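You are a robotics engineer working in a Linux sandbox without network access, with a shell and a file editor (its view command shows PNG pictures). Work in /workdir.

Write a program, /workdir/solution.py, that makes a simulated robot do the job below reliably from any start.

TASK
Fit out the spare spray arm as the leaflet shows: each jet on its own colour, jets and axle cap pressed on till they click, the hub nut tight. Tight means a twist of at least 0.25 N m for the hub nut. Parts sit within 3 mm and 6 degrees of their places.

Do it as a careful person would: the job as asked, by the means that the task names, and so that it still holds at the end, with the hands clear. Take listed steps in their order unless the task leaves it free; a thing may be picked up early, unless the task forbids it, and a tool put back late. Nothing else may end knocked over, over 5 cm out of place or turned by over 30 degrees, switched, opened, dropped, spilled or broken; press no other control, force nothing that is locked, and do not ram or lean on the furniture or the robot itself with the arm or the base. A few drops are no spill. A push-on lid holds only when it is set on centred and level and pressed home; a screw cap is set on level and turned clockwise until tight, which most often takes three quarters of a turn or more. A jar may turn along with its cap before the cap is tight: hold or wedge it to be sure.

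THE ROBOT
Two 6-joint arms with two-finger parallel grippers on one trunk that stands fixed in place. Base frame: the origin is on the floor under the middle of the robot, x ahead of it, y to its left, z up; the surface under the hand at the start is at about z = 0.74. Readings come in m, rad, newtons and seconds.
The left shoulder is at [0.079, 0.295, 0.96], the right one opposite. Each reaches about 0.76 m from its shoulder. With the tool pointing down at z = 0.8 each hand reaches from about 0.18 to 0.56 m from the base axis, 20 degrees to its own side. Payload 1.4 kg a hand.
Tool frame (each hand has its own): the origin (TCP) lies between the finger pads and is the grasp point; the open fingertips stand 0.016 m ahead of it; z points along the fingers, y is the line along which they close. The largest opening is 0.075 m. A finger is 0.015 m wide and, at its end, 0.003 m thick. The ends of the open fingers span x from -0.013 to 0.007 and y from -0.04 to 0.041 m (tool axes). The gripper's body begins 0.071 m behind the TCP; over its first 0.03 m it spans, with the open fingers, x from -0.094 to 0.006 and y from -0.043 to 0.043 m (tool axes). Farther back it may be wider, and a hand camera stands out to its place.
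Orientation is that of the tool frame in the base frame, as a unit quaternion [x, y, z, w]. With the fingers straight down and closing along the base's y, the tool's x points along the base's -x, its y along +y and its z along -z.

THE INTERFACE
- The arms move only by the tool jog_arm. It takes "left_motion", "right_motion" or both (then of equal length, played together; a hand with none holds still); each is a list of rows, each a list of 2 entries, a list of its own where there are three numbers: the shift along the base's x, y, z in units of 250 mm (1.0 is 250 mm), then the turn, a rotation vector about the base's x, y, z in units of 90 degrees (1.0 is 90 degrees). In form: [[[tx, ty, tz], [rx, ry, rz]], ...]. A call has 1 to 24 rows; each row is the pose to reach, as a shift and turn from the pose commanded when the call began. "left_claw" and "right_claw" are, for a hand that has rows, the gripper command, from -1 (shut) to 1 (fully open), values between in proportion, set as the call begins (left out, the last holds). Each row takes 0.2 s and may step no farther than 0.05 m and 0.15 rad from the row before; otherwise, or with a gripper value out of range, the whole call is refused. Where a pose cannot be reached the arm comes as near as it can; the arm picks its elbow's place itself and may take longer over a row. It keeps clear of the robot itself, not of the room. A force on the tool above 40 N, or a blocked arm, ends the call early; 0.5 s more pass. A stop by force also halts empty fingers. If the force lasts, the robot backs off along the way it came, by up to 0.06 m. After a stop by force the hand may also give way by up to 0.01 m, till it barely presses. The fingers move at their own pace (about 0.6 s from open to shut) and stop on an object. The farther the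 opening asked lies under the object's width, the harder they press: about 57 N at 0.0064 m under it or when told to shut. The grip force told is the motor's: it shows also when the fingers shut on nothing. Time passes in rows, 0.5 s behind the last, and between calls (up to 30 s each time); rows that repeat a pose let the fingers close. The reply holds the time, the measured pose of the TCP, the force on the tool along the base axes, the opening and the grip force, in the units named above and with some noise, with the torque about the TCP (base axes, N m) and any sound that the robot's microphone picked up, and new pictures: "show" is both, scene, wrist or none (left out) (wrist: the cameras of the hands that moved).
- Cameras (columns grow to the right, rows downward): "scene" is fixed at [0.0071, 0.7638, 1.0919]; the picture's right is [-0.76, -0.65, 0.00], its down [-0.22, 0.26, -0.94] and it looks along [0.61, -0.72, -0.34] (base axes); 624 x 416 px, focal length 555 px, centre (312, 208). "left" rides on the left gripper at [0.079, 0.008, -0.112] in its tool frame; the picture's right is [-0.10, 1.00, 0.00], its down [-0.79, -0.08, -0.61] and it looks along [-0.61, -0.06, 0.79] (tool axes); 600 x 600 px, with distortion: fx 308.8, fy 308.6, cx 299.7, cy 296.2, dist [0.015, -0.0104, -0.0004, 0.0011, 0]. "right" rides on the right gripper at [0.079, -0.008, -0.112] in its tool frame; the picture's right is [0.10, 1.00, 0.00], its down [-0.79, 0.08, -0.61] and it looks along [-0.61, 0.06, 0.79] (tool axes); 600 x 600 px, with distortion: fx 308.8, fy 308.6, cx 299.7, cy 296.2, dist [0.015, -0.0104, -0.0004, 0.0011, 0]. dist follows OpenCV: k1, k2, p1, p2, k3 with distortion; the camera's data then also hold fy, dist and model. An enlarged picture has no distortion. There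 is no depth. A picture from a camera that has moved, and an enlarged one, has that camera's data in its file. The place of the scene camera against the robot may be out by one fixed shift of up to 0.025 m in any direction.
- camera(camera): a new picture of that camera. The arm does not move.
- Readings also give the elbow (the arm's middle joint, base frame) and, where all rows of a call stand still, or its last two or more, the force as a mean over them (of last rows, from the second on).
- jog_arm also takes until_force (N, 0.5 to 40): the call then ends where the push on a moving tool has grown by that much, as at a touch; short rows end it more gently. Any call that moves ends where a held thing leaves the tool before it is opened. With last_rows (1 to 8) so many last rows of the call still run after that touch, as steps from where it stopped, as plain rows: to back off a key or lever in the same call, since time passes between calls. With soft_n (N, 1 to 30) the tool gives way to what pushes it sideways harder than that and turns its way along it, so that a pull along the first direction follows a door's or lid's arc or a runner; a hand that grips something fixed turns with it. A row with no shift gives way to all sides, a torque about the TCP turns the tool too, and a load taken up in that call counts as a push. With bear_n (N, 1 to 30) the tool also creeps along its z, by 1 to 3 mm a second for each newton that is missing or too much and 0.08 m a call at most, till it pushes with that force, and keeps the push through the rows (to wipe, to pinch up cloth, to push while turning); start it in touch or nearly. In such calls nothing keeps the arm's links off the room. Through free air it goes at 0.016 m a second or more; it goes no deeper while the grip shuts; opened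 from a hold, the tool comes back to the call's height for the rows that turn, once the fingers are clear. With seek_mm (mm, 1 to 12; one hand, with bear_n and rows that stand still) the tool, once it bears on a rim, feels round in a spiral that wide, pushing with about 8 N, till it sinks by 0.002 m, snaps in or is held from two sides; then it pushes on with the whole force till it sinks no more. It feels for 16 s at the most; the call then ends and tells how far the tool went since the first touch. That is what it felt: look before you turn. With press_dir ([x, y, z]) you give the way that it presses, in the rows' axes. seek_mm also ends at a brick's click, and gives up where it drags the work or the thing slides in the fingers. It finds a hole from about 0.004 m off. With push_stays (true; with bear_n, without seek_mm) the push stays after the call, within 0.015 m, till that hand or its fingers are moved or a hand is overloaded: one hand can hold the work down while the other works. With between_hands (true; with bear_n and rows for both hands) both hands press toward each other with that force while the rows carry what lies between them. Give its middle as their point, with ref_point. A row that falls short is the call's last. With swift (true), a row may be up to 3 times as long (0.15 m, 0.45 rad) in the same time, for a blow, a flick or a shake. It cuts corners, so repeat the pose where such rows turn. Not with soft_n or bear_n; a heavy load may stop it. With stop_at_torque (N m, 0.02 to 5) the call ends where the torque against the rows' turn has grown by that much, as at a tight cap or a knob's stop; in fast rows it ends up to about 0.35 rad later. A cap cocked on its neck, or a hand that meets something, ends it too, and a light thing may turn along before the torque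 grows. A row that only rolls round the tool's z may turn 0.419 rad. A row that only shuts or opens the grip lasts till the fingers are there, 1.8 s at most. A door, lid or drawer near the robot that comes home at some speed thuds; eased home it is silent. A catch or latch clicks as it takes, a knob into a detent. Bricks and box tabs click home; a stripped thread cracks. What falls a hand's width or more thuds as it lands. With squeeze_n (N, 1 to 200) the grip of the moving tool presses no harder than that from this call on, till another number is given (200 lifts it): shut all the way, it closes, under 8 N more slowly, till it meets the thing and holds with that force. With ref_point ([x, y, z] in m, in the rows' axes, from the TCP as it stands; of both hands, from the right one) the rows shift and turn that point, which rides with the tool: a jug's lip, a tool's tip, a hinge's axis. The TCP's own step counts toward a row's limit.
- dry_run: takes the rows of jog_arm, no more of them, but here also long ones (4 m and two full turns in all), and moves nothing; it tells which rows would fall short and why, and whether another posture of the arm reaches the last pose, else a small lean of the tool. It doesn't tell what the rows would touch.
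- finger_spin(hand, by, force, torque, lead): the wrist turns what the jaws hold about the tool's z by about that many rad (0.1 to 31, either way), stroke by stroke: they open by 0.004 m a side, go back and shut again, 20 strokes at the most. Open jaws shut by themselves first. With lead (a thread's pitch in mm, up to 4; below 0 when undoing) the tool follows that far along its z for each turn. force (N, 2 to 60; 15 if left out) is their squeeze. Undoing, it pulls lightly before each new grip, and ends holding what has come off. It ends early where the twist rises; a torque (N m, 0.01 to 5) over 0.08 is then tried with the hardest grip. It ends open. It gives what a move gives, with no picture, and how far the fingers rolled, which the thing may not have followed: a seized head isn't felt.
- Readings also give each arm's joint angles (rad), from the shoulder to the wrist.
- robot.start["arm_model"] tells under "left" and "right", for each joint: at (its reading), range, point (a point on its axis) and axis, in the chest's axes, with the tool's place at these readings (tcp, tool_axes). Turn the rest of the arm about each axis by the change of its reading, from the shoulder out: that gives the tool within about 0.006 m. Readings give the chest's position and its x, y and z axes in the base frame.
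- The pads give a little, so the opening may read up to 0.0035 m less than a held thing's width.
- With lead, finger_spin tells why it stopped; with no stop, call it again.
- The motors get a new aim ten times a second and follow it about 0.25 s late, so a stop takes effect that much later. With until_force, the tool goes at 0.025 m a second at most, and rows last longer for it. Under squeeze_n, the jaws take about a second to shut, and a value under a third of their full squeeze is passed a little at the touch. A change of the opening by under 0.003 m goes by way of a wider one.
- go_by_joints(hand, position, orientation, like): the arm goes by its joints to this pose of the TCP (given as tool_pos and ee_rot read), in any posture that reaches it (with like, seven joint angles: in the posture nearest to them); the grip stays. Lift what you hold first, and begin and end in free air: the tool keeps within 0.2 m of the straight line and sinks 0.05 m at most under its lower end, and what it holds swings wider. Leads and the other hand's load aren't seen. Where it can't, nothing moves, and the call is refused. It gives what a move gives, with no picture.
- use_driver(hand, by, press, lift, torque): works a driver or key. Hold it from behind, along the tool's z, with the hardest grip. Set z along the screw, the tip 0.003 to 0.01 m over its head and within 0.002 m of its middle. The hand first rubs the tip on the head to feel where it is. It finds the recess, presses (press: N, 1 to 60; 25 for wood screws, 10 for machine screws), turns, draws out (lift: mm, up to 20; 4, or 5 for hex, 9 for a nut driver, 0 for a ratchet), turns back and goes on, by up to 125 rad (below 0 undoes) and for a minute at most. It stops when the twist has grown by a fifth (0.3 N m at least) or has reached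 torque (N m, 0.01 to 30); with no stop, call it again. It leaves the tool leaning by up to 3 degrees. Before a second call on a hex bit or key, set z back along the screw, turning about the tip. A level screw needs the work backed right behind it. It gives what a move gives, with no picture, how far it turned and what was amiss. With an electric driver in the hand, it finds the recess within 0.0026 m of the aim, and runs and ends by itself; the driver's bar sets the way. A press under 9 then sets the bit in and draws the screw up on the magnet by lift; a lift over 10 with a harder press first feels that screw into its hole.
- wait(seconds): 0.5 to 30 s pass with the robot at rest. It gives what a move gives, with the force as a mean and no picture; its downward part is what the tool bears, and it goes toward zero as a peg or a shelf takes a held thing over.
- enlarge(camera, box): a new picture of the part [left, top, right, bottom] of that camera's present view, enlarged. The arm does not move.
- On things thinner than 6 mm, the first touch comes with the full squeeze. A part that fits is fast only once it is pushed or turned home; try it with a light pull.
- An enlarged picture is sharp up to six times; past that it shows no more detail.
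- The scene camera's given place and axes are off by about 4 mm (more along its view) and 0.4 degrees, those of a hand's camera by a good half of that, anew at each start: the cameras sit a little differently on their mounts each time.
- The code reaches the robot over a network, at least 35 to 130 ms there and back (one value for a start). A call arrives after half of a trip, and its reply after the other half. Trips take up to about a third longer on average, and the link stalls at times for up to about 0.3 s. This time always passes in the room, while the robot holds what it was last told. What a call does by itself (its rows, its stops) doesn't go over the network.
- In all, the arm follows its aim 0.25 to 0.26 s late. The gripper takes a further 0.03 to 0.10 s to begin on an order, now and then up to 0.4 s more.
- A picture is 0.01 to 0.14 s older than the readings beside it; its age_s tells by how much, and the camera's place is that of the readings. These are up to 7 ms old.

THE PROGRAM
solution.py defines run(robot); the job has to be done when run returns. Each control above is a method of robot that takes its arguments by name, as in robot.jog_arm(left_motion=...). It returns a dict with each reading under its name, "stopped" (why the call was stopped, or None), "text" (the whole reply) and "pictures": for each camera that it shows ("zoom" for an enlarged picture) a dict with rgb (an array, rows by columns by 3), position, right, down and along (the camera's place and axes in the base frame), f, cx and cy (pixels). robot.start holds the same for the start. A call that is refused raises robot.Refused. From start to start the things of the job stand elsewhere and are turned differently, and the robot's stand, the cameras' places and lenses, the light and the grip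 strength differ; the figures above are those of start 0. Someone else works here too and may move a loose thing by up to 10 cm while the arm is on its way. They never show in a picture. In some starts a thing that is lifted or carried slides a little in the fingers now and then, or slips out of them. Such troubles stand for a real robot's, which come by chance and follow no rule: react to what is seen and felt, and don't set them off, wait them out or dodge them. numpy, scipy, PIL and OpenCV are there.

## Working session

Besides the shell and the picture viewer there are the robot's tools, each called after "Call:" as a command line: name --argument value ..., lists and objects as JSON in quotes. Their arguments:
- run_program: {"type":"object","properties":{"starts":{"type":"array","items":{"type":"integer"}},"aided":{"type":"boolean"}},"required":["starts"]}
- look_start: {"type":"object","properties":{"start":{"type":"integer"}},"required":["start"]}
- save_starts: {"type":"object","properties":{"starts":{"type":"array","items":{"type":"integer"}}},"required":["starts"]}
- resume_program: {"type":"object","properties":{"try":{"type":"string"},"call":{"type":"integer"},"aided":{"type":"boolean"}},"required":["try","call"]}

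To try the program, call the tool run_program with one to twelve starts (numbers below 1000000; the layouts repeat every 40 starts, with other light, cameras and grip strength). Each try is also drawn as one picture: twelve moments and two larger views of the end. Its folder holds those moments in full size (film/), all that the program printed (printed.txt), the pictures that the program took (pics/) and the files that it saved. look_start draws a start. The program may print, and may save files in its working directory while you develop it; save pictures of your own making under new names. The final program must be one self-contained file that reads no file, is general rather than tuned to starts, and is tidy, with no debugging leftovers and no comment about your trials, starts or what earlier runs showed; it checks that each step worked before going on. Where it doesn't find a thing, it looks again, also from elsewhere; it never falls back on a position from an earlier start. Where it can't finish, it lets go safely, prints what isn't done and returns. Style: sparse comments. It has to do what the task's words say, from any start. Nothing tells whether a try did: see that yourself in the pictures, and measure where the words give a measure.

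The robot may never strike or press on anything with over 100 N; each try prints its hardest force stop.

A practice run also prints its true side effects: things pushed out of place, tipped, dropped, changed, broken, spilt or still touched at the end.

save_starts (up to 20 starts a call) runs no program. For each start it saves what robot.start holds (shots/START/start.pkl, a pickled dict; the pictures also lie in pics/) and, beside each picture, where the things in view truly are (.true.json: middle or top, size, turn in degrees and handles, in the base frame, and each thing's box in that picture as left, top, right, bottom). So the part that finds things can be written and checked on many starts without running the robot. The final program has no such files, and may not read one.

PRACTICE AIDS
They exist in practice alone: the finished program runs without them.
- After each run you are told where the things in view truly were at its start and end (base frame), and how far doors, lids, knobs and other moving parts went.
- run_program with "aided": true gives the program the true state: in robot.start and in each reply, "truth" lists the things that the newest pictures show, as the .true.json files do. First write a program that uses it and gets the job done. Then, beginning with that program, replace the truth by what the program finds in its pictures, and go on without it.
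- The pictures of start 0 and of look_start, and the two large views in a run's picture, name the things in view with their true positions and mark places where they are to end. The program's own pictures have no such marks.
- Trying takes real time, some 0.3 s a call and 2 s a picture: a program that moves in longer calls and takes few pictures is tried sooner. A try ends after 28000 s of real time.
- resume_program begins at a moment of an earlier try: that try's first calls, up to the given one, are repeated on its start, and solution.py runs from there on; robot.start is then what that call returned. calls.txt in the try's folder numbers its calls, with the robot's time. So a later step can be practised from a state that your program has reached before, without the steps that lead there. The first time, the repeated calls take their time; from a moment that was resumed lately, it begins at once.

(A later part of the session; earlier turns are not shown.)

```bash
cd /workdir; cat src/a_geometry.py src/b_shapes.py; sed -n 284,300p src/f_job.py
```

```text
"""Fits out the spare spray arm in the leaflet's order, guided by the hand cameras."""
from collections import namedtuple
from contextlib import suppress
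from copy import copy

import cv2
import numpy as np
from scipy.ndimage import gaussian_filter1d
from scipy.spatial.transform import Rotation

MM = 1e-3
DEG = np.pi / 180
AHEAD, _, UP = np.eye(3)
TABLE = 0.74
norm = np.linalg.norm


def turn(vector):
    return cv2.Rodrigues(np.asarray(vector, float))[0]


def turn_of(matrix):
    return Rotation.from_matrix(matrix).as_rotvec()


def about_z(angle):
    return turn([0, 0, angle])


def unit(v):
    return v / np.maximum(norm(v, axis=-1, keepdims=True), 1e-12)


def wrap(angle):
    return (angle + np.pi) % (2 * np.pi) - np.pi


def angle_between(a, b):
    return np.arctan2(norm(np.cross(a, b)), a @ b)


def swing(a, b):
    """The shortest rotation that takes direction a to direction b."""
    return turn(unit(np.cross(a, b) + [1e-9, 0, 0]) * angle_between(a, b))


def between(start, end, t):
    return start[0] + t * (end[0] - start[0]), turn(t * turn_of(end[1] @ start[1].T)) @ start[1]


def grid(*axes):
    return np.stack(np.meshgrid(*axes, indexing="ij"), -1).reshape(-1, len(axes))


# ---------------------------------------------------------------- kinematics

UPPER_ARM, FOREARM, WRIST, ELBOW_BEND = 0.264, 0.2522, 0.074, 0.2402
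TOOL = np.array([0.044, 0.0, 0.1663])
JOINT_RANGE = np.array([[-2.583, 3.019], [-1.536, 2.059], [0.035, 3.054],
                        [-1.536, 1.536], [0.035, 3.107], [-2.059, 2.059]])


def shoulder(side):
    return np.array([0.06, 0.3 * side, 0.96])


def tool_rotation(yaw, lean=0.0):
    """Fingers down, then swung forward by lean about the level line along which they close."""
    return about_z(yaw) @ turn([0, np.pi - lean, 0])


def yaw_and_lean(rot):
    yaw = np.arctan2(-rot[0, 1], rot[1, 1])
    return yaw, np.arctan2(rot[:, 2] @ about_z(yaw)[:, 0], -rot[2, 2])


def bearing(pos, side):
    d = pos - shoulder(side)
    return np.arctan2(d[1], d[0])


def forward(q, side):
    pitches = np.array([q[1], q[1] + q[2] - ELBOW_BEND, q[1] + q[2] + q[3]])
    links = np.array([UPPER_ARM, FOREARM, WRIST])
    base = about_z(-side * q[0])
    rot = (base @ turn([0, pitches[2], 0]) @ turn([side * (np.pi / 2 - q[4]), 0, 0])
           @ about_z(-side * q[5]))
    wrist = base @ [0.02 + links @ np.sin(pitches), 0, links @ np.cos(pitches)]
    return shoulder(side) + wrist + rot @ TOOL, rot


def solve(pos, rot, side):
    """Joint angles for a tool pose, and by how much the arm stays short of its full stretch."""
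    w = pos - rot @ TOOL - shoulder(side)
    heading = np.arctan2(w[1], w[0])
    m = about_z(-heading) @ rot
    pitch = np.arctan2(m[0, 2], m[2, 2]) % (2 * np.pi)
    out = np.hypot(w[0], w[1]) - 0.02 - WRIST * np.sin(pitch)
    up = w[2] - WRIST * np.cos(pitch)
    c = np.clip((out**2 + up**2 - UPPER_ARM**2 - FOREARM**2) / (2 * UPPER_ARM * FOREARM), -1, 1)
    elbow = np.arccos(c)
    lift = np.arctan2(out, up) - np.arctan2(FOREARM * np.sin(elbow), UPPER_ARM + FOREARM * c)
    q = np.array([-side * heading, lift, elbow + ELBOW_BEND, pitch - lift - elbow - ELBOW_BEND,
                  np.pi / 2 + side * np.arcsin(m[1, 2]), -side * np.arctan2(m[1, 0], m[1, 1])])
    return q, UPPER_ARM + FOREARM - np.hypot(out, up)


def gravity_load(q):
    """Rough gravity torques on the three pitch joints."""
    upper = UPPER_ARM * np.sin(q[1])
    fore = FOREARM * np.sin(q[1] + q[2] - ELBOW_BEND)
    hand = 0.12 * np.sin(q[1] + q[2] + q[3])
    return 9.8 * np.array([2.65 * upper + 1.6 * fore + hand, 1.6 * fore + hand, hand])


# An arm's errors: six joint offsets, its mount's turn and shift, and the sag of three joints.
ERROR_MEAN = np.array([0] * 12 + [0.8, 2.5, 5]) * 1e-3
ERROR_SPREAD = np.array([15, 12, 15, 40, 40, 50, 8, 12, 3, 12, 8, 5, 0.6, 3, 5]) * 1e-3
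BACKLASH = np.array([1.2, 1.2, 1.5, 2.5, 2.5, 2.5]) * 1e-3


def joint_errors(q, errors):
    return errors[:6] + np.r_[0, errors[12:] * gravity_load(q), 0, 0]


def true_pose(pos, rot, side, errors):
    q = solve(pos, rot, side)[0]
    p, r = forward(q + joint_errors(q, errors), side)
    p += pos - forward(q, side)[0]
    mount = turn(errors[6:9])
    return shoulder(side) + errors[9:12] + mount @ (p - shoulder(side)), mount @ r


def motor_pose(pos, rot, side, errors):
    p, r = pos, rot
    for _ in range(4):
        got, got_rot = true_pose(p, r, side, errors)
        p, r = p + pos - got, rot @ got_rot.T @ r
    return p, r


# Balls (x, y, z, radius) round the open hand that the robot keeps off its own body.
GUARD = np.array([(x, sign * y, z, radius) for sign in (1, 0, -1) for x, y, z, radius in (
    (-8, 40, 16, 13), (6, 40, 16, 13), (-32, 45, -14, 13), (-90, 60, -60, 17), (-45, 60, -60, 17),
    (3, 60, -60, 17), (86, 6, -124, 27), (-44, 0, -130, 50), (-44, 0, -170, 50))]) * MM
PLATE_MIDDLE, PLATE_HALF = np.array([0, 0, 0.8255]), np.array([0.153, 0.428, 0.0285])
SHOULDER_RADIUS = 0.048


def leeway(pos, rot, side):
    """How far a motor pose keeps from full stretch, from the joint stops and from the robot's body."""
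    q, slack = solve(pos, rot, side)
    balls = GUARD[:, :3] @ rot.T + pos
    to_plate = norm(np.maximum(np.abs(balls - PLATE_MIDDLE) - PLATE_HALF, 0), axis=1)
    to_shoulder = norm((balls - shoulder(side))[:, :2], axis=1) - SHOULDER_RADIUS
    return np.array([slack, np.minimum(q - JOINT_RANGE[:, 0], JOINT_RANGE[:, 1] - q).min() - 0.03,
                     (np.minimum(to_plate, to_shoulder) - GUARD[:, 3]).min()])


def behind_plate(points, eye):
    """Which points the plate that carries the arms hides from eye."""
    top = PLATE_MIDDLE[2] + PLATE_HALF[2]
    crossing = eye + (points - eye) * np.clip((eye[2] - top) / (eye[2] - TABLE), 0, 1)
    return (np.abs(crossing[..., :2]) < PLATE_HALF[:2] + 0.012).all(-1)


def pace(start, end, side, step, swivel):
    """Rows from one motor pose to another. A nearly straight elbow goes slowly, or the arm strays from its readings."""
    least = max(norm(end[0] - start[0]) / step, norm(turn_of(end[1] @ start[1].T)) / swivel, 0.01)
    ts = np.linspace(0, 1, 3 + int(8 * least))
    elbow = np.interp([solve(*between(start, end, t), side)[0][2] for t in ts], [0, 1, 1.2], [0, 46, 49])
    rows = np.r_[0, np.cumsum(np.maximum(np.abs(np.diff(elbow)), least * ts[1]))]
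    return [between(start, end, t) for t in np.interp(np.linspace(0, rows[-1], 1 + int(np.ceil(rows[-1]))), rows, ts)[1:]]


# ---------------------------------------------------------------- shapes

def circle(radius, z, angles):
    """Points and tangents of a level circle; angles may be a count."""
    if np.isscalar(angles):
        angles = np.linspace(0, 2 * np.pi, angles, endpoint=False)
    c, s = np.cos(angles), np.sin(angles)
    return np.stack([radius * c, radius * s, z + 0 * c], 1), np.stack([-s, c, 0 * c], 1)


def behind_post(points, eye, radius, top):
    """Which points an upright post at the origin hides from eye."""
    rays = eye - points
    nearest = -(points * rays)[:, :2].sum(1) / (rays[:, :2] ** 2).sum(1).clip(1e-9)
    steps = np.minimum(nearest, (top - points[:, 2]) / rays[:, 2].clip(1e-6))
    return (steps > 0) & (norm((points + rays * steps[:, None])[:, :2], axis=1) < radius)


class Shape:
    """A round part. Its outline of (radius, height) in mm runs up the outside and down the bore.

    It is gripped across width, with the fingertips bite above its foot. Fallen, it may lie at one of the tilts.
    """

    def __init__(self, outline, width, bite, tilts, rough=0.0, reversible=False):
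        self.outline = np.array(outline) * MM
        self.faces = np.roll(self.outline, -1, 0) - self.outline
        self.radius, self.height = self.outline.max(0)
        self.bore = self.outline[:, 0].min()
        self.lip = np.flatnonzero(self.outline[:, 1] == self.height)[-1]
        self.width, self.bite, self.rough = width * MM, bite * MM, rough * MM
        self.tilts, self.reversible = tilts, reversible
        self.flank = self.outline[self.outline[:, 0] > self.width / 2 - 0.5 * MM, 1].max() - self.bite
        corners = np.round(self.outline * 1e4).astype(np.int32)
        self.section = cv2.erode(cv2.fillPoly(np.zeros((200, 300), np.uint8), [corners], 1, offset=(0, 10)),
                                 np.ones((5, 5)))

    def covers(self, points, eye):
        """Which points the part hides from eye, all in its own frame."""
        rays = unit(eye - points)
        nearest = ((self.height / 2 * UP - points) * rays).sum(1, keepdims=True)
        steps = nearest + np.linspace(-1, 1, 70) * np.hypot(self.radius, self.height / 2)
        along = points[:, None] + rays[:, None] * steps.clip(0.5 * MM)[..., None]
        rows, columns = along[..., 2] * 1e4 + 10.5, np.hypot(along[..., 0], along[..., 1]) * 1e4 + 0.5
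        return self.section[rows.clip(0, 199).astype(int), columns.clip(0, 299).astype(int)].any(1)

    def facing(self, i, eye, angles):
        """How squarely a face looks at eye, as a cosine."""
        (r, z), (dr, dz) = self.outline[i], unit(self.faces[i])
        return (dz * (eye[0] * np.cos(angles) + eye[1] * np.sin(angles) - r) - dr * (eye[2] - z)) / norm(eye)

    def edges(self, eye, post=0.0):
        """Points and tangents of the silhouettes and creases that show from eye; a post that high may fill the bore."""
        far, heading = np.hypot(eye[0], eye[1]), np.arctan2(eye[1], eye[0])
        edges = []
        for i in range(self.lip if post else len(self.outline)):
            (r, z), (dr, dz) = self.outline[i], self.faces[i]
            count = max(12, int(64 * r / self.radius)) if r else 0
            angles = heading + np.linspace(0, 2 * np.pi, count, endpoint=False)
            below, above = self.facing(i - 1, eye, angles) > 0, self.facing(i, eye, angles) > 0
            sharp = unit(self.faces[i]) @ unit(self.faces[i - 1]) < 0.6
            edges.append(circle(r, z, angles[(below ^ above) | (below & sharp)]))
            graze = (r + dr * (eye[2] - z) / dz) / far if dz > 2 * MM else 1
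            if abs(graze) < 1:
                steps = max(1, int(10 * dz / self.radius))
                t = (np.arange(steps)[:, None] + 0.5) / steps
                for a in heading + np.arccos(graze), heading - np.arccos(graze):
                    along = about_z(a) @ [dr, 0, dz]
                    edges.append((about_z(a) @ [r, 0, z] + t * along, unit(along) + 0 * t))
        points, tangents = (np.vstack(e) for e in zip(*edges))
        seen = ~self.covers(points, eye)
        if post and self.bore > 5 * MM:
            seen &= ~behind_post(points, eye, self.bore, post)
        return points[seen], tangents[seen]

    def skin(self, eye):
        """Points on the outer faces that show from eye."""
        points = []
        for i, (r, z) in enumerate(self.outline + self.faces / 2):
            if i < self.lip or self.faces[i, 0] > 0 == z:
                angles = np.linspace(0, 2 * np.pi, 2 + int(80 * r * norm(self.faces[i]) / self.radius**2))
                points.append(circle(r, z, angles[self.facing(i, eye, angles) > 0.25])[0])
        return np.vstack(points)

    def hull(self, pos, axis):
        points = np.vstack([circle(r, z, 16)[0] for r, z in self.outline[:self.lip]])
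        return points @ swing(UP, axis).T + pos


def ring(radius, bore, height, bevel):
    low, high = bevel, height - bevel
    return [(radius - bevel, 0), (radius, low), (radius, high), (radius - bevel, height),
            (bore + bevel, height), (bore, high), (bore, low), (bore + bevel, 0)]


JET = Shape([(8, 0), (8, 10.9), (7, 12.6), (5, 16), (2.1, 16), (2.1, 9), (4.3, 9), (4.3, 0)], 16, 3, [90, 118])
SHAPES = {
    "red jet": JET, "blue jet": JET, "yellow jet": JET,
    "seal": Shape(ring(19.8, 12.45, 5.9, 1.45), 40, -0.5, [22], reversible=True),
    "bush": Shape([(22, 0), (22, 3), (17.5, 3), (17.5, 12), (12.5, 12), (12.5, 0)], 35, 5.5, [22, 115, 158]),
    "nut": Shape(ring(20.65, 12.1, 17.8, 1.5), 42, 4.5, [22, 90], rough=0.5, reversible=True),
    "washer": Shape(ring(12.95, 5.4, 4.5, 0.45), 26, -0.5, [28], reversible=True),
    "disc": Shape([(27.9, 0), (27.9, 9), (20, 11.3), (10, 13.2), (5.45, 13.4), (5.45, 0)], 56, 2, [18, 165]),
    "cap": Shape([(11, 0), (11, 12), (9, 15), (0, 15), (0, 10), (3.9, 10), (3.9, 0)], 22, 3.5, [90]),
}

# The spray arm in its own frame: origin under the hub, y along it toward the end with four stubs.
STUBS = np.array([(0, 195), (3, 155), (-4, 115), (6, 72), (-6, -60), (5, -97), (0, -197.5)]) * MM
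STUB_KINDS = [c + " jet" for c in ("red", "blue", "yellow", "blue", "yellow", "blue", "red")]
HUB, AXLE = np.zeros(2), np.array([0, -150]) * MM
DECK, STUB_TOP, HUB_TOP, AXLE_TOP = 16 * MM, 26.2 * MM, 53.2 * MM, 47 * MM
RING_RADIUS, DOT_RADIUS, MOUTH_RADIUS = 10 * MM, 1.8 * MM, 7.8 * MM
POSTS = (HUB, 12 * MM, HUB_TOP), (AXLE, 5 * MM, AXLE_TOP)

FINGER = np.array([(-39.1, 0.9, -24.1), (-7.7, 0, 15.9), (5.2, 0, 15.9), (6.4, 2.3, 15.9),
                   (6.6, 7, -11.8), (7, 20.3, -44.6)]) * MM

TINTS = {"red jet": (1, -0.5, -0.5), "blue jet": (-0.7, -0.3, 1), "yellow jet": (0.5, 0.5, -1),
         "dark": (-0.33, -0.33, -0.33), "tray": (-1.2, 1.8, 0)}


        def pose_of(spot, yaw, lean, *_):
            rot = tool_rotation(yaw, lean)
            return spot - np.r_[(rot @ load.middle())[:2], (points @ rot[2]).min()], rot

        def awkwardness(stance):
            """A part that stays lying is best tipped up when it lies across the arm's reach."""
            return 2 * (axis[2] < 0.7) * np.abs(np.cos(stance.yaw + np.arctan2(axis[1], axis[0]) - bearing(spot, hand.side)))

        plans, axis = [], tool_rotation(0, lean) @ load.axis
        for rank, spot in enumerate(self.bench.free_spots([hand, taker])):
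            for cost, stance in hand.stances(spot + UP * MM, [load.width + 0.009], room, [lean], pose_of=pose_of, drawback=awkwardness):
                plans.append((cost + 0.1 * rank, pose_of(spot, *stance)))
        if not plans:
            raise Setback(f"there is no room to set the {load.kind} down")
        pose = min(plans, key=lambda plan: plan[0])[1]
        hand.travel(raised(pose, 0.012), room)
        hand.lower(np.zeros(3), pose[0] - UP * 0.012, 0.003)
```

```bash
cd /workdir; cat src/d_bench.py; cat dev/dbg.py
```

```text
# ---------------------------------------------------------------- the bench

CELL = 2 * MM
MAP_X, MAP_Y = np.arange(0, 0.95, CELL), np.arange(-0.85, 0.85, CELL)
TRAY_HALF, TRAY_WALL, TRAY_RIM, TRAY_FLOOR, PEDESTAL = np.array([0.15, 0.08]), 3 * MM, 15 * MM, 4 * MM, 12 * MM
ARM_OUTLINE = np.array([(-15, -213), (15, -213), (29, 0), (15, 213), (-15, 213), (-29, 0)]) * MM


def cells(points):
    at = np.round((points[..., :2] - [MAP_X[0], MAP_Y[0]]) / CELL).astype(int)
    return at[..., 0].clip(0, len(MAP_X) - 1), at[..., 1].clip(0, len(MAP_Y) - 1)


def paint(heights, points, height):
    """Raises a map to height under the hull of the points."""
    hull = cv2.convexHull(np.stack(cells(points)[::-1], 1).astype(np.int32))
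    np.maximum(heights, cv2.fillConvexPoly(0 * heights, hull, float(height)), out=heights)


def disc_kernel(radius):
    return cv2.getStructuringElement(cv2.MORPH_ELLIPSE, (2 * round(radius / CELL) + 1,) * 2)


def placed(outline, pose, z=0.0):
    return np.c_[outline, np.full(len(outline), z)] @ pose[1].T + pose[0]


def tray_corners(grow):
    return (TRAY_HALF + grow) * [(1, 1), (-1, 1), (-1, -1), (1, -1)]


def outside_tray(points, tray):
    return (np.abs((points[..., :2] - tray[0][:2]) @ tray[1][:2, :2]) - TRAY_HALF).max(-1)


def tray_edges(grow=0.0):
    corners, t = tray_corners(grow), np.linspace(0.1, 0.9, 16)[:, None, None]
    sides = np.roll(corners, -1, 0) - corners
    flat = np.zeros(3), np.eye(3)
    return (placed((corners + t * sides).reshape(-1, 2), flat, TRAY_RIM - MM),
            placed(unit(sides + 0 * t).reshape(-1, 2), flat), np.tile(TINTS["tray"], (64, 1)))


class Part:
    """A loose part: where its foot is, which way its axis points, and how sure the sighting was."""

    def __init__(self, kind, pos, axis=UP, weight=1.0):
        self.kind, self.shape, self.pos, self.axis, self.weight = kind, SHAPES[kind], pos, axis, weight
        self.scale = self.regrips = 0
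        self.width = self.shape.width

    def middle(self):
        return self.pos + self.axis * self.shape.height / 2

    def hull(self):
        return self.shape.hull(self.pos, self.axis)

    def grip_spot(self, roll=0.0):
        """Where the fingers' lowest corner goes for a grip."""
        if self.axis is UP:
            return self.pos + UP * (abs(np.sin(roll)) * (self.width / 2 + 2 * MM) + MM if roll else self.shape.bite)
        return np.r_[self.middle()[:2], max(self.hull()[:, 2].min() + 2 * MM, self.middle()[2] - 6 * MM)]

    def grip_pose(self, stance):
        return grip_pose(self.grip_spot(stance.roll), *stance)

    def overlaps(self, other):
        return norm((self.middle() - other.middle())[:2]) < 0.9 * (self.shape.radius + other.shape.radius)


class Seat:
    """A place on the spray arm. A part's foot goes on at height top, slides to stop and ends at foot."""

    def __init__(self, kind, xy, top, foot, thread=0):
        self.kind, self.shape, self.xy, self.top = kind, SHAPES[kind], xy, top
        self.foot, self.stop = foot * MM, (foot + thread) * MM
        self.level = self.stop
        self.clicks = kind == "cap" or self.shape is JET
        self.tried = self.clicked = self.filled = self.done = False

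    def point(self, arm, z):
        return arm[0] + arm[1] @ np.r_[self.xy, z]


class Room:
    """A height map, and tray walls that the fingers must not straddle, for judging how closely a hand passes."""

    def __init__(self, heights, walls=()):
        self.heights, self.walls = heights, walls
        self.margins = [(TABLE + cv2.dilate(heights + margin * MM * (heights > 6 * MM), disc_kernel(margin * MM)), weight)
                        for margin, weight in ((0, 6), (2, 1.5), (4, 0.4), (8, 0.1), (16, 0.02))]

    def cost(self, points):
        at = cells(points)
        cost = sum(weight * np.clip((tops[at] - points[..., 2]).max(-1) / MM, 0, 5) for tops, weight in self.margins)
        for tray, inside in self.walls:
            aside = -outside_tray(points, tray) - TRAY_WALL if inside else outside_tray(points, tray)
            clear = np.maximum(aside, points[..., 2] - TABLE - TRAY_RIM).min(-1)
            cost += np.interp(clear / MM, [-20, -2, 0, 1.5, 3, 7], [80, 12, 5, 2, 0.7, 0])
        return cost

    def level_under(self, points):
        """How high the lowest of the points should pass there."""
        above = points[:, 2] - points[:, 2].min()
        return np.clip((self.margins[-1][0][cells(points)] - above).max(), TABLE + 0.036, TABLE + 0.078)


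class Bench:
    """What is known of the things on the table."""

    def __init__(self, calibration):
        self.calibration = calibration
        self.seats = [Seat(kind, xy, STUB_TOP, 18) for kind, xy in zip(STUB_KINDS, STUBS)] + [
            Seat("seal", HUB, HUB_TOP, 20), Seat("bush", HUB, HUB_TOP, 26), Seat("nut", HUB, HUB_TOP, 38, 9),
            Seat("washer", AXLE, AXLE_TOP, 18), Seat("disc", AXLE, AXLE_TOP, 23), Seat("cap", AXLE, AXLE_TOP, 38)]
        self.parts, self.refuted, self.trays = [], [], []
        self.clutter = np.zeros((len(MAP_X), len(MAP_Y)), np.float32)
        self.bare = self.crowded = self.clutter > 0

    def chart(self, views):
        """Maps the bare wood, the trays, the other things in the way and the parts."""
        self.bare, seen = self.bare & False, self.bare & False
        for view in views:
            top, valid = view.from_above(MAP_X, MAP_Y, TABLE)
            self.bare |= valid & (cv2.blur(likeness(top, "wood"), (3, 3)) > 0.6)
            seen |= valid
        self.trays = [tray for tray in (self.find_tray(seen, side) for side in (1, -1)) if tray]
        for view in views:
            self.refit_trays(view)
        known = self.bare.astype(np.float32)
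        for tray in self.trays:
            paint(known, placed(tray_corners(0.008), tray), 1)
        arm = self.calibration.arm_pose()
        paint(known, placed(ARM_OUTLINE * [1.5, 1.03], arm), 1)
        self.clutter[:], self.parts = 0, []
        other = cv2.morphologyEx((known == 0).astype(np.uint8), cv2.MORPH_OPEN, disc_kernel(0.012))
        depth = cv2.distanceTransform(other, cv2.DIST_L2, 5) * CELL
        self.crowded = cv2.dilate((depth > 0.04).astype(np.uint8), disc_kernel(0.03)) > 0
        sightings = [part for view in views for part in self.sightings(view)]
        for part in sightings:
            same = [p for p in sightings if p.kind == part.kind and p.overlaps(part)]
            best = max(same, key=lambda p: p.weight * p.scale)
            self.parts.append(Part(part.kind, best.pos, UP, sum(sorted(p.weight for p in same)[-2:]) / 2))
        self.thin_out()
        # Behind the spray arm stand the leaflet and the wall; elsewhere lie only low things.
        tallest = np.where(MAP_X > arm[0][0] + 0.13, 0.3, 0.06)[:, None]
        self.clutter[:] = np.minimum(0.02 + 2 * depth, tallest) * other
        for part in self.parts:
            if part.weight > 0.45:
                self.clear_under(part)

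    def clear_under(self, part):
        own = 0 * self.clutter
        paint(own, part.middle() + circle(part.shape.radius + 0.008, 0, 12)[0], 1)
        self.clutter *= 1 - own

    def find_tray(self, seen, side):
        evidence = np.where(self.bare, -1.0, seen)
        arm = self.calibration.arm_pose()[0]
        places = grid(np.arange(-0.2, 0.15, 0.004), side * np.arange(0.2, 0.52, 0.004), [0]) + arm
        best = 0.9, None
        for yaw in np.arange(-30, 31, 2) * DEG:
            inner, outer = (evidence[cells(places[:, None] + tray_edges(grow)[0] @ about_z(yaw).T)].mean(1)
                            for grow in (-0.009, 0.005))
            score = inner - outer
            best = max(best, (score.max(), (places[score.argmax()], about_z(yaw))), key=lambda t: t[0])
        return best[1]

    def refit_trays(self, view):
        for i, (pos, rot) in enumerate(self.trays):
            reach = 6 * MM * min(view.scale(pos), 1800)
            fit = Fit(view, lambda eye: tray_edges(), pos, rot, [1e-5, 1e-5, 0.03, 0.005, 0.005, 1e-5],
                      (reach + 2, reach / 2 + 1.5, 2.5, 2), blur=0.7)
            if fit.agrees.sum() > 15 and fit.support > 0.6:
                self.trays[i] = fit.pos, fit.rot

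    def in_tray(self, pos):
        return any(outside_tray(pos, tray) < 0 for tray in self.trays)

    def walls_near(self, part):
        """The trays with a wall close to a part, and whether it lies inside them."""
        gaps = [outside_tray(part.middle(), tray) for tray in self.trays]
        return [(tray, gap < 0) for tray, gap in zip(self.trays, gaps) if abs(gap) < part.shape.radius + 0.03]

    def walls_before(self, view, pos):
        """Point hulls of the pieces of tray wall that may hide a part's foot."""
        for origin, rot in self.trays:
            at, eye = ((point[:2] - origin[:2]) @ rot[:2, :2] for point in (pos, view.pos))
            for axis, sign in grid([0, 1], [1, -1]):
                wall = sign * (TRAY_HALF[axis] - TRAY_WALL / 2)
                if (at[axis] - wall) * (eye[axis] - wall) < 0 and abs(at[axis] - wall) < 0.05:
                    spans = list(np.clip(at + [[-0.05], [0.05]], -TRAY_HALF, TRAY_HALF).T)
                    spans[axis] = wall - TRAY_WALL / 2, wall + TRAY_WALL / 2
                    yield grid(*spans, [TRAY_FLOOR, TRAY_RIM]) @ rot.T + origin

    def floor(self, pos):
        deck = np.float32(placed(ARM_OUTLINE, self.calibration.arm_pose())[:, :2])
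        on_deck = cv2.pointPolygonTest(deck, pos[:2].tolist(), False) > 0
        return TABLE + (DECK if on_deck else TRAY_FLOOR * self.in_tray(pos))

    def rests(self, kind, pos):
        """The heights at which a part's foot may rest there, the likeliest first."""
        return [TABLE + PEDESTAL] * (kind in ("seal", "washer") and self.in_tray(pos)) + [self.floor(pos)]

    def fixtures(self):
        """Point hulls of what stands up from the spray arm."""
        arm = self.calibration.arm_pose()
        hulls = [seat.shape.hull(seat.point(arm, seat.level), UP) for seat in self.seats if seat.filled]
        posts = [(xy, RING_RADIUS, DECK) for xy in STUBS] + [(xy, 4 * MM, STUB_TOP) for xy in STUBS]
        for xy, radius, top in *posts, *POSTS, (HUB, 23 * MM, 20 * MM):
            hulls.append(np.vstack([placed(circle(radius, 0, 12)[0][:, :2] + xy, arm, z) for z in (DECK, top)]))
        return hulls

    def find_resting(self, view, kind, middle):
        fit = resting_part(view.without(self.walls_before(view, middle), MM), kind, middle, self.rests(kind, middle))
        return fit and Part(kind, fit.pos, UP if fit.rot[2, 2] > np.cos(8 * DEG) else fit.rot[:, 2], fit.quality**2)

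    def mistaken(self, view, part):
        """Whether a doubtful part is more like another kind of its size."""
        rivals = (self.find_resting(view, kind, part.middle()) for kind, shape in SHAPES.items()
                  if kind != part.kind and abs(shape.radius - part.shape.radius) < MM)
        return part.weight < 0.75 and any(rival and rival.weight > part.weight for rival in rivals)

    def sightings(self, view, wanted=None):
        """The loose parts in a view; the wanted kind is found however it lies."""
        view, parts = view.without(self.fixtures(), 3 * MM), []
        for kind, xy in spot_parts(view, lambda xy: ~self.crowded[cells(xy)] & (xy[:, 0] > PLATE_HALF[0]), wanted):
            foot = np.r_[xy, self.rests(kind, xy)[0]]
            fit = fit_part(view.without(self.walls_before(view, foot), 0), kind, foot, UP, 0.009, [0.01] * 5 + [0.002],
                           foot[2] - self.floor(xy))
            part = Part(kind, fit.pos, UP, fit.quality**2)
            if kind == wanted and fit.quality < 0.75:
                part = self.find_resting(view, kind, foot) or part
            if part.weight > 0.2:
                part.scale = view.scale(fit.pos) * fit.shown.mean() ** 2
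                part.weight /= (1 + 0.6 * (self.clutter[cells(part.middle())] > 0)
                                + sum(other.kind == kind and other.overlaps(part) for other in self.refuted))
                parts.append(part)
        return parts

    def refute(self, part):
        self.parts.remove(part)
        self.refuted.append(part)

    def still_wanted(self, kind):
        return sum(seat.kind == kind and not seat.filled for seat in self.seats)

    def scan(self, view, wanted):
        """Brings the trays and parts up to date with a new view."""
        self.refit_trays(view)
        fresh = sorted(self.sightings(view, wanted), key=lambda p: -p.weight)
        for part in self.parts:
            same = [p for p in fresh if p.kind == part.kind and norm(p.middle() - part.middle()) < 0.018]
            fresh = [p for p in fresh if p not in same]
            in_plain_view = view.sees(part.middle() + circle(part.shape.radius + 0.008, 0, 12)[0]).all()
            if same and in_plain_view and view.scale(part.pos) > 900:
                part.pos = part.pos + (same[0].middle() - part.middle()) * [1, 1, 0]
                part.weight = max(part.weight, 0.8 * same[0].weight)
            elif not same and in_plain_view and view.scale(part.pos) > 900:
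                part.weight *= 0.5
        for part in fresh:
            part.weight *= 0.8 * min(1, part.scale / 900)
        self.parts += fresh
        self.thin_out()

    def thin_out(self):
        """Of sightings in one place only the likeliest stays; a ring outranks what shows in its bore."""
        def rank(part):
            return -part.weight * (0.7 if part.kind == "cap" else 1) * (1 if self.still_wanted(part.kind) else 0.2)

        kept = []
        for part in sorted(self.parts, key=rank):
            if part.weight > 0.12 and not any(part.overlaps(other) for other in kept):
                kept.append(part)
        self.parts = kept

    def heights(self, without=None, rim=TRAY_RIM):
        heights = self.clutter.copy()
        for tray in self.trays:
            outer, inner = placed(tray_corners(0), tray), placed(tray_corners(-0.005), tray)
            paint(heights, inner, TRAY_FLOOR)
            for i in range(4):
                paint(heights, np.vstack([outer[[i - 1, i]], inner[[i - 1, i]]]), rim)
        hulls = [part.hull() for part in self.parts if part is not without and part.weight > 0.3]
        for hull in hulls + self.fixtures() + [placed(ARM_OUTLINE, self.calibration.arm_pose(), DECK)]:
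            paint(heights, hull, hull[:, 2].max() - TABLE)
        return heights

    def room(self):
        return Room(self.heights())

    def room_round(self, part):
        walls = self.walls_near(part)
        return Room(self.heights(part, 0 if walls else TRAY_RIM), walls)

    def room_at(self, seat):
        """The room without the seat's own post and what lies under the seat."""
        heights = self.heights()
        own = 0 * heights
        paint(own, seat.point(self.calibration.arm_pose(), 0) + circle(0.03, 0, 24)[0], 1)
        paint(own, placed(ARM_OUTLINE * 1.1, self.calibration.arm_pose()), 0.5)
        return Room(np.where((own == 1) | (own > 0) & (heights < DECK + MM), 0, heights))

    def free_spots(self, hands, without=None):
        """Bare places between the trays for setting a part down, the best first."""
        free = (self.heights(without) == 0) & self.bare
        space = cv2.distanceTransform(free.astype(np.uint8), cv2.DIST_L2, 5) * CELL
        spots = grid(np.arange(-0.15, 0.13, 0.01), np.arange(-0.26, 0.261, 0.01), [0]) + self.calibration.arm_pose()[0]
        spots = spots[(space[cells(spots)] > 0.03) & (spots[:, 0] > 0.26)]
        costs = -3 * np.minimum(space[cells(spots)], 0.065)
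        for hand in hands:
            costs += np.abs(hand.distance(spots) - 0.38) ** 2 * 4
        best = []
        for spot in spots[np.argsort(costs)]:
            if len(best) < 6 and all(norm(spot - other) > 0.04 for other in best):
                best.append(spot)
        return best




# ================= dev only
import pickle, time, traceback
np.set_printoptions(precision=2, suppress=True, linewidth=200)
LOGF = open('log.txt', 'w'); VIEWS = []; FITS = []; DEPTH = [0]; STATE = dict(clock=0, calls=0, truth=[])
def log(*a): print(' '.join(' '.join(str(x) for x in a).split(' ')), file=LOGF, flush=True)
def mm(v): return '(' + ','.join('%.1f' % x for x in np.ravel(v) * 1e3) + ')'
def nn(v, f='%.1f'): return '(' + ','.join(f % x for x in np.ravel(v)) + ')'
def show(x):
    if isinstance(x, Hand): return x.name[0].upper()
    if isinstance(x, View): return 'v%d' % x.id
    if isinstance(x, Seat): return 'seat[%s %d]' % (x.kind, x.xy[1] * 1e3)
    if isinstance(x, Part): return '%s%s%s w%.2f' % (x.kind, mm(x.pos), '' if x.axis is UP else nn(x.axis, '%.2f'), x.weight)
    if isinstance(x, Fit): return 'fit%s%s s%.2f n%d q%.2f' % (mm(x.pos), nn(x.rot[:, 2], '%.2f'), x.support, x.agrees.sum(), getattr(x, 'quality', 0))
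    if isinstance(x, Room): return ''
    if isinstance(x, Stance): return '(y%d l%d s%.1f r%d)' % (round(x.yaw / DEG), round(x.lean / DEG), x.slide * 1e3, round(x.roll / DEG))
    if isinstance(x, np.ndarray): return mm(x) if x.ndim == 1 else 'R' + nn(turn_of(x) / DEG)
    if isinstance(x, (float, np.floating)): return '%.3f' % x
    if isinstance(x, (list, tuple)): return '[' + ' '.join(show(y) for y in x) + ']'
    return str(x)
def trace(owner, name, enter=False, after=None):
    f = owner[name] if isinstance(owner, dict) else getattr(owner, name); k = 0 if isinstance(owner, dict) else 1
    def g(*a, **o):
        head = ' '.join(show(x) for x in a[k:])
        if enter: log('%s>%s %s t%.0f c%d' % (' ' * DEPTH[0], name, head, STATE['clock'], STATE['calls']))
        DEPTH[0] += 1
        try: r = f(*a, **o)
        except Setback as e:
            if not hasattr(e, 'told'): e.told = 1; log('SETBACK in', name, head, ':', e, 't%.0f' % STATE['clock'])
            raise
        finally: DEPTH[0] -= 1
        if not enter or after: log('%s%s %s = %s %s' % (' ' * DEPTH[0], name, head, show(r), after(r, *a) if after else ''))
        return r
    owner.__setitem__(name, g) if isinstance(owner, dict) else setattr(owner, name, g)
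_vo = Hand.view_of
def view_of(self, picture):
    v = _vo(self, picture); v.id = len(VIEWS)
    VIEWS.append(dict(pic={**picture, 'rgb': None}, call=STATE['calls'], tool=v.tool, mount=v.mount, gap=v.gap, hand=self.name, reading=self.reading, clock=STATE['clock'], truth=STATE['truth'], arm=self.calibration.arm_pose(), seats=[s.filled and s.level for s in STATE.get('seats', [])], load=self.load and (self.load.kind, self.load.pos, self.load.axis)))
    return v
Hand.view_of = view_of
_bi = Bench.__init__
def bi(self, c): _bi(self, c); STATE['seats'] = self.seats
Bench.__init__ = bi
_pl = Hand.play
def play(self, poses, opening=None, **o):
    r = _pl(self, poses, opening, **o); p, rot = self.pose()
    extra = [l for l in self.reply['text'].split('\n') if not l.startswith(('clock', 'left_', 'right_', 'chest')) and 'joints allow' not in l and 'stops so far' not in l]
    log('!' if r or extra else '\t', self.name[0], self.reply['clock'], 'n%d' % len(poses), mm(p), nn(np.array(yaw_and_lean(rot)) / DEG), 'lag' + mm(self.reading[0] - poses[-1][0]), nn(turn_of(self.reading[1] @ poses[-1][1].T) / DEG), 'F' + nn(self.force), 'M' + nn(self.moment, '%.2f'), 'gap' + mm(self.gap), o or '', r or '', extra or '')
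    return r
Hand.play = play
class Spy:
    def __init__(s, r): s.r, s.start, s.Refused = r, r.start, r.Refused
    def __getattr__(s, n):
        def f(**k):
            if STATE['calls'] > 1700: raise RuntimeError('too long')
            r = getattr(s.r, n)(**k); STATE['calls'] += 1; STATE['clock'] = r.get('clock', STATE['clock']); STATE['truth'] = r.get('truth') or STATE['truth']; return r
        return f
def true_at(seat):
    T = STATE['truth']; a = [t for t in T if t['name'] == 'spare spray arm']
    if not a: return ''
    R = about_z((a[0]['yaw'] + 90) * DEG); out = []
    for t in T:
        if seat.kind.split()[0] in t['name'] and 'yaw' in t:
            d = (np.array(t['centre']) - a[0]['centre']) @ R - np.r_[seat.xy, 0]; d[2] = t['centre'][2] - TABLE - seat.shape.height / 2
            if norm(d[:2]) < .02: out.append('TRUE%s tilt%d yaw%d' % (mm(d), t['tilt'], t['yaw']))
    return ' '.join(out) + ' arm%s%d' % (mm(a[0]['centre'][:2]), a[0]['yaw'] + 90)
def keep(tag):
    def f(r, view, kind, *a):
        if r: FITS.append((tag, view.id, kind, r.pos, r.rot, r.quality, a))
        else: FITS.append((tag, view.id, kind, None, None, 0, a))
        return ''
    return f
for n in 'fill tighten set_down press_again free_hands pick'.split(): trace(Job, n, True)
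trace(Job, 'survey', True, lambda r, j: show(j.bench.parts) + show([t[0] for t in j.bench.trays]) + show([h.camera_shift for h in j.hands]))
for n in 'plan_pick sight_arm plan_strokes'.split(): trace(Job, n)
trace(Job, 'measure_load', after=lambda r, j, h: show(h.load))
trace(Job, 'height_on', after=lambda r, j, h, s, a: ('h%.1f ' % (r * 1e3) if r else '') + true_at(s))
trace(Job, 'stroke')
trace(Job, 'push_home', after=lambda r, j, h, s, b: true_at(s))
trace(Job, 'foot_height', after=lambda r, j, h, b: mm(h.at(h.load.pos) - b))
for n in 'resting_part held_part part_on_post'.split(): trace(globals(), n, after=keep(n))
_run = run
def run(robot):
    t = time.process_time()
    try: _run(Spy(robot))
    except Exception: log('CRASH', traceback.format_exc())
    log('DONE', sum(s.done for s in STATE['seats'])); print('done', sum(s.done for s in STATE['seats']))
    log('END cpu %.0f clock %.0f' % (time.process_time() - t, STATE['clock']))
    pickle.dump(VIEWS, open('views.pkl', 'wb')); pickle.dump(FITS, open('fits.pkl', 'wb'))
```

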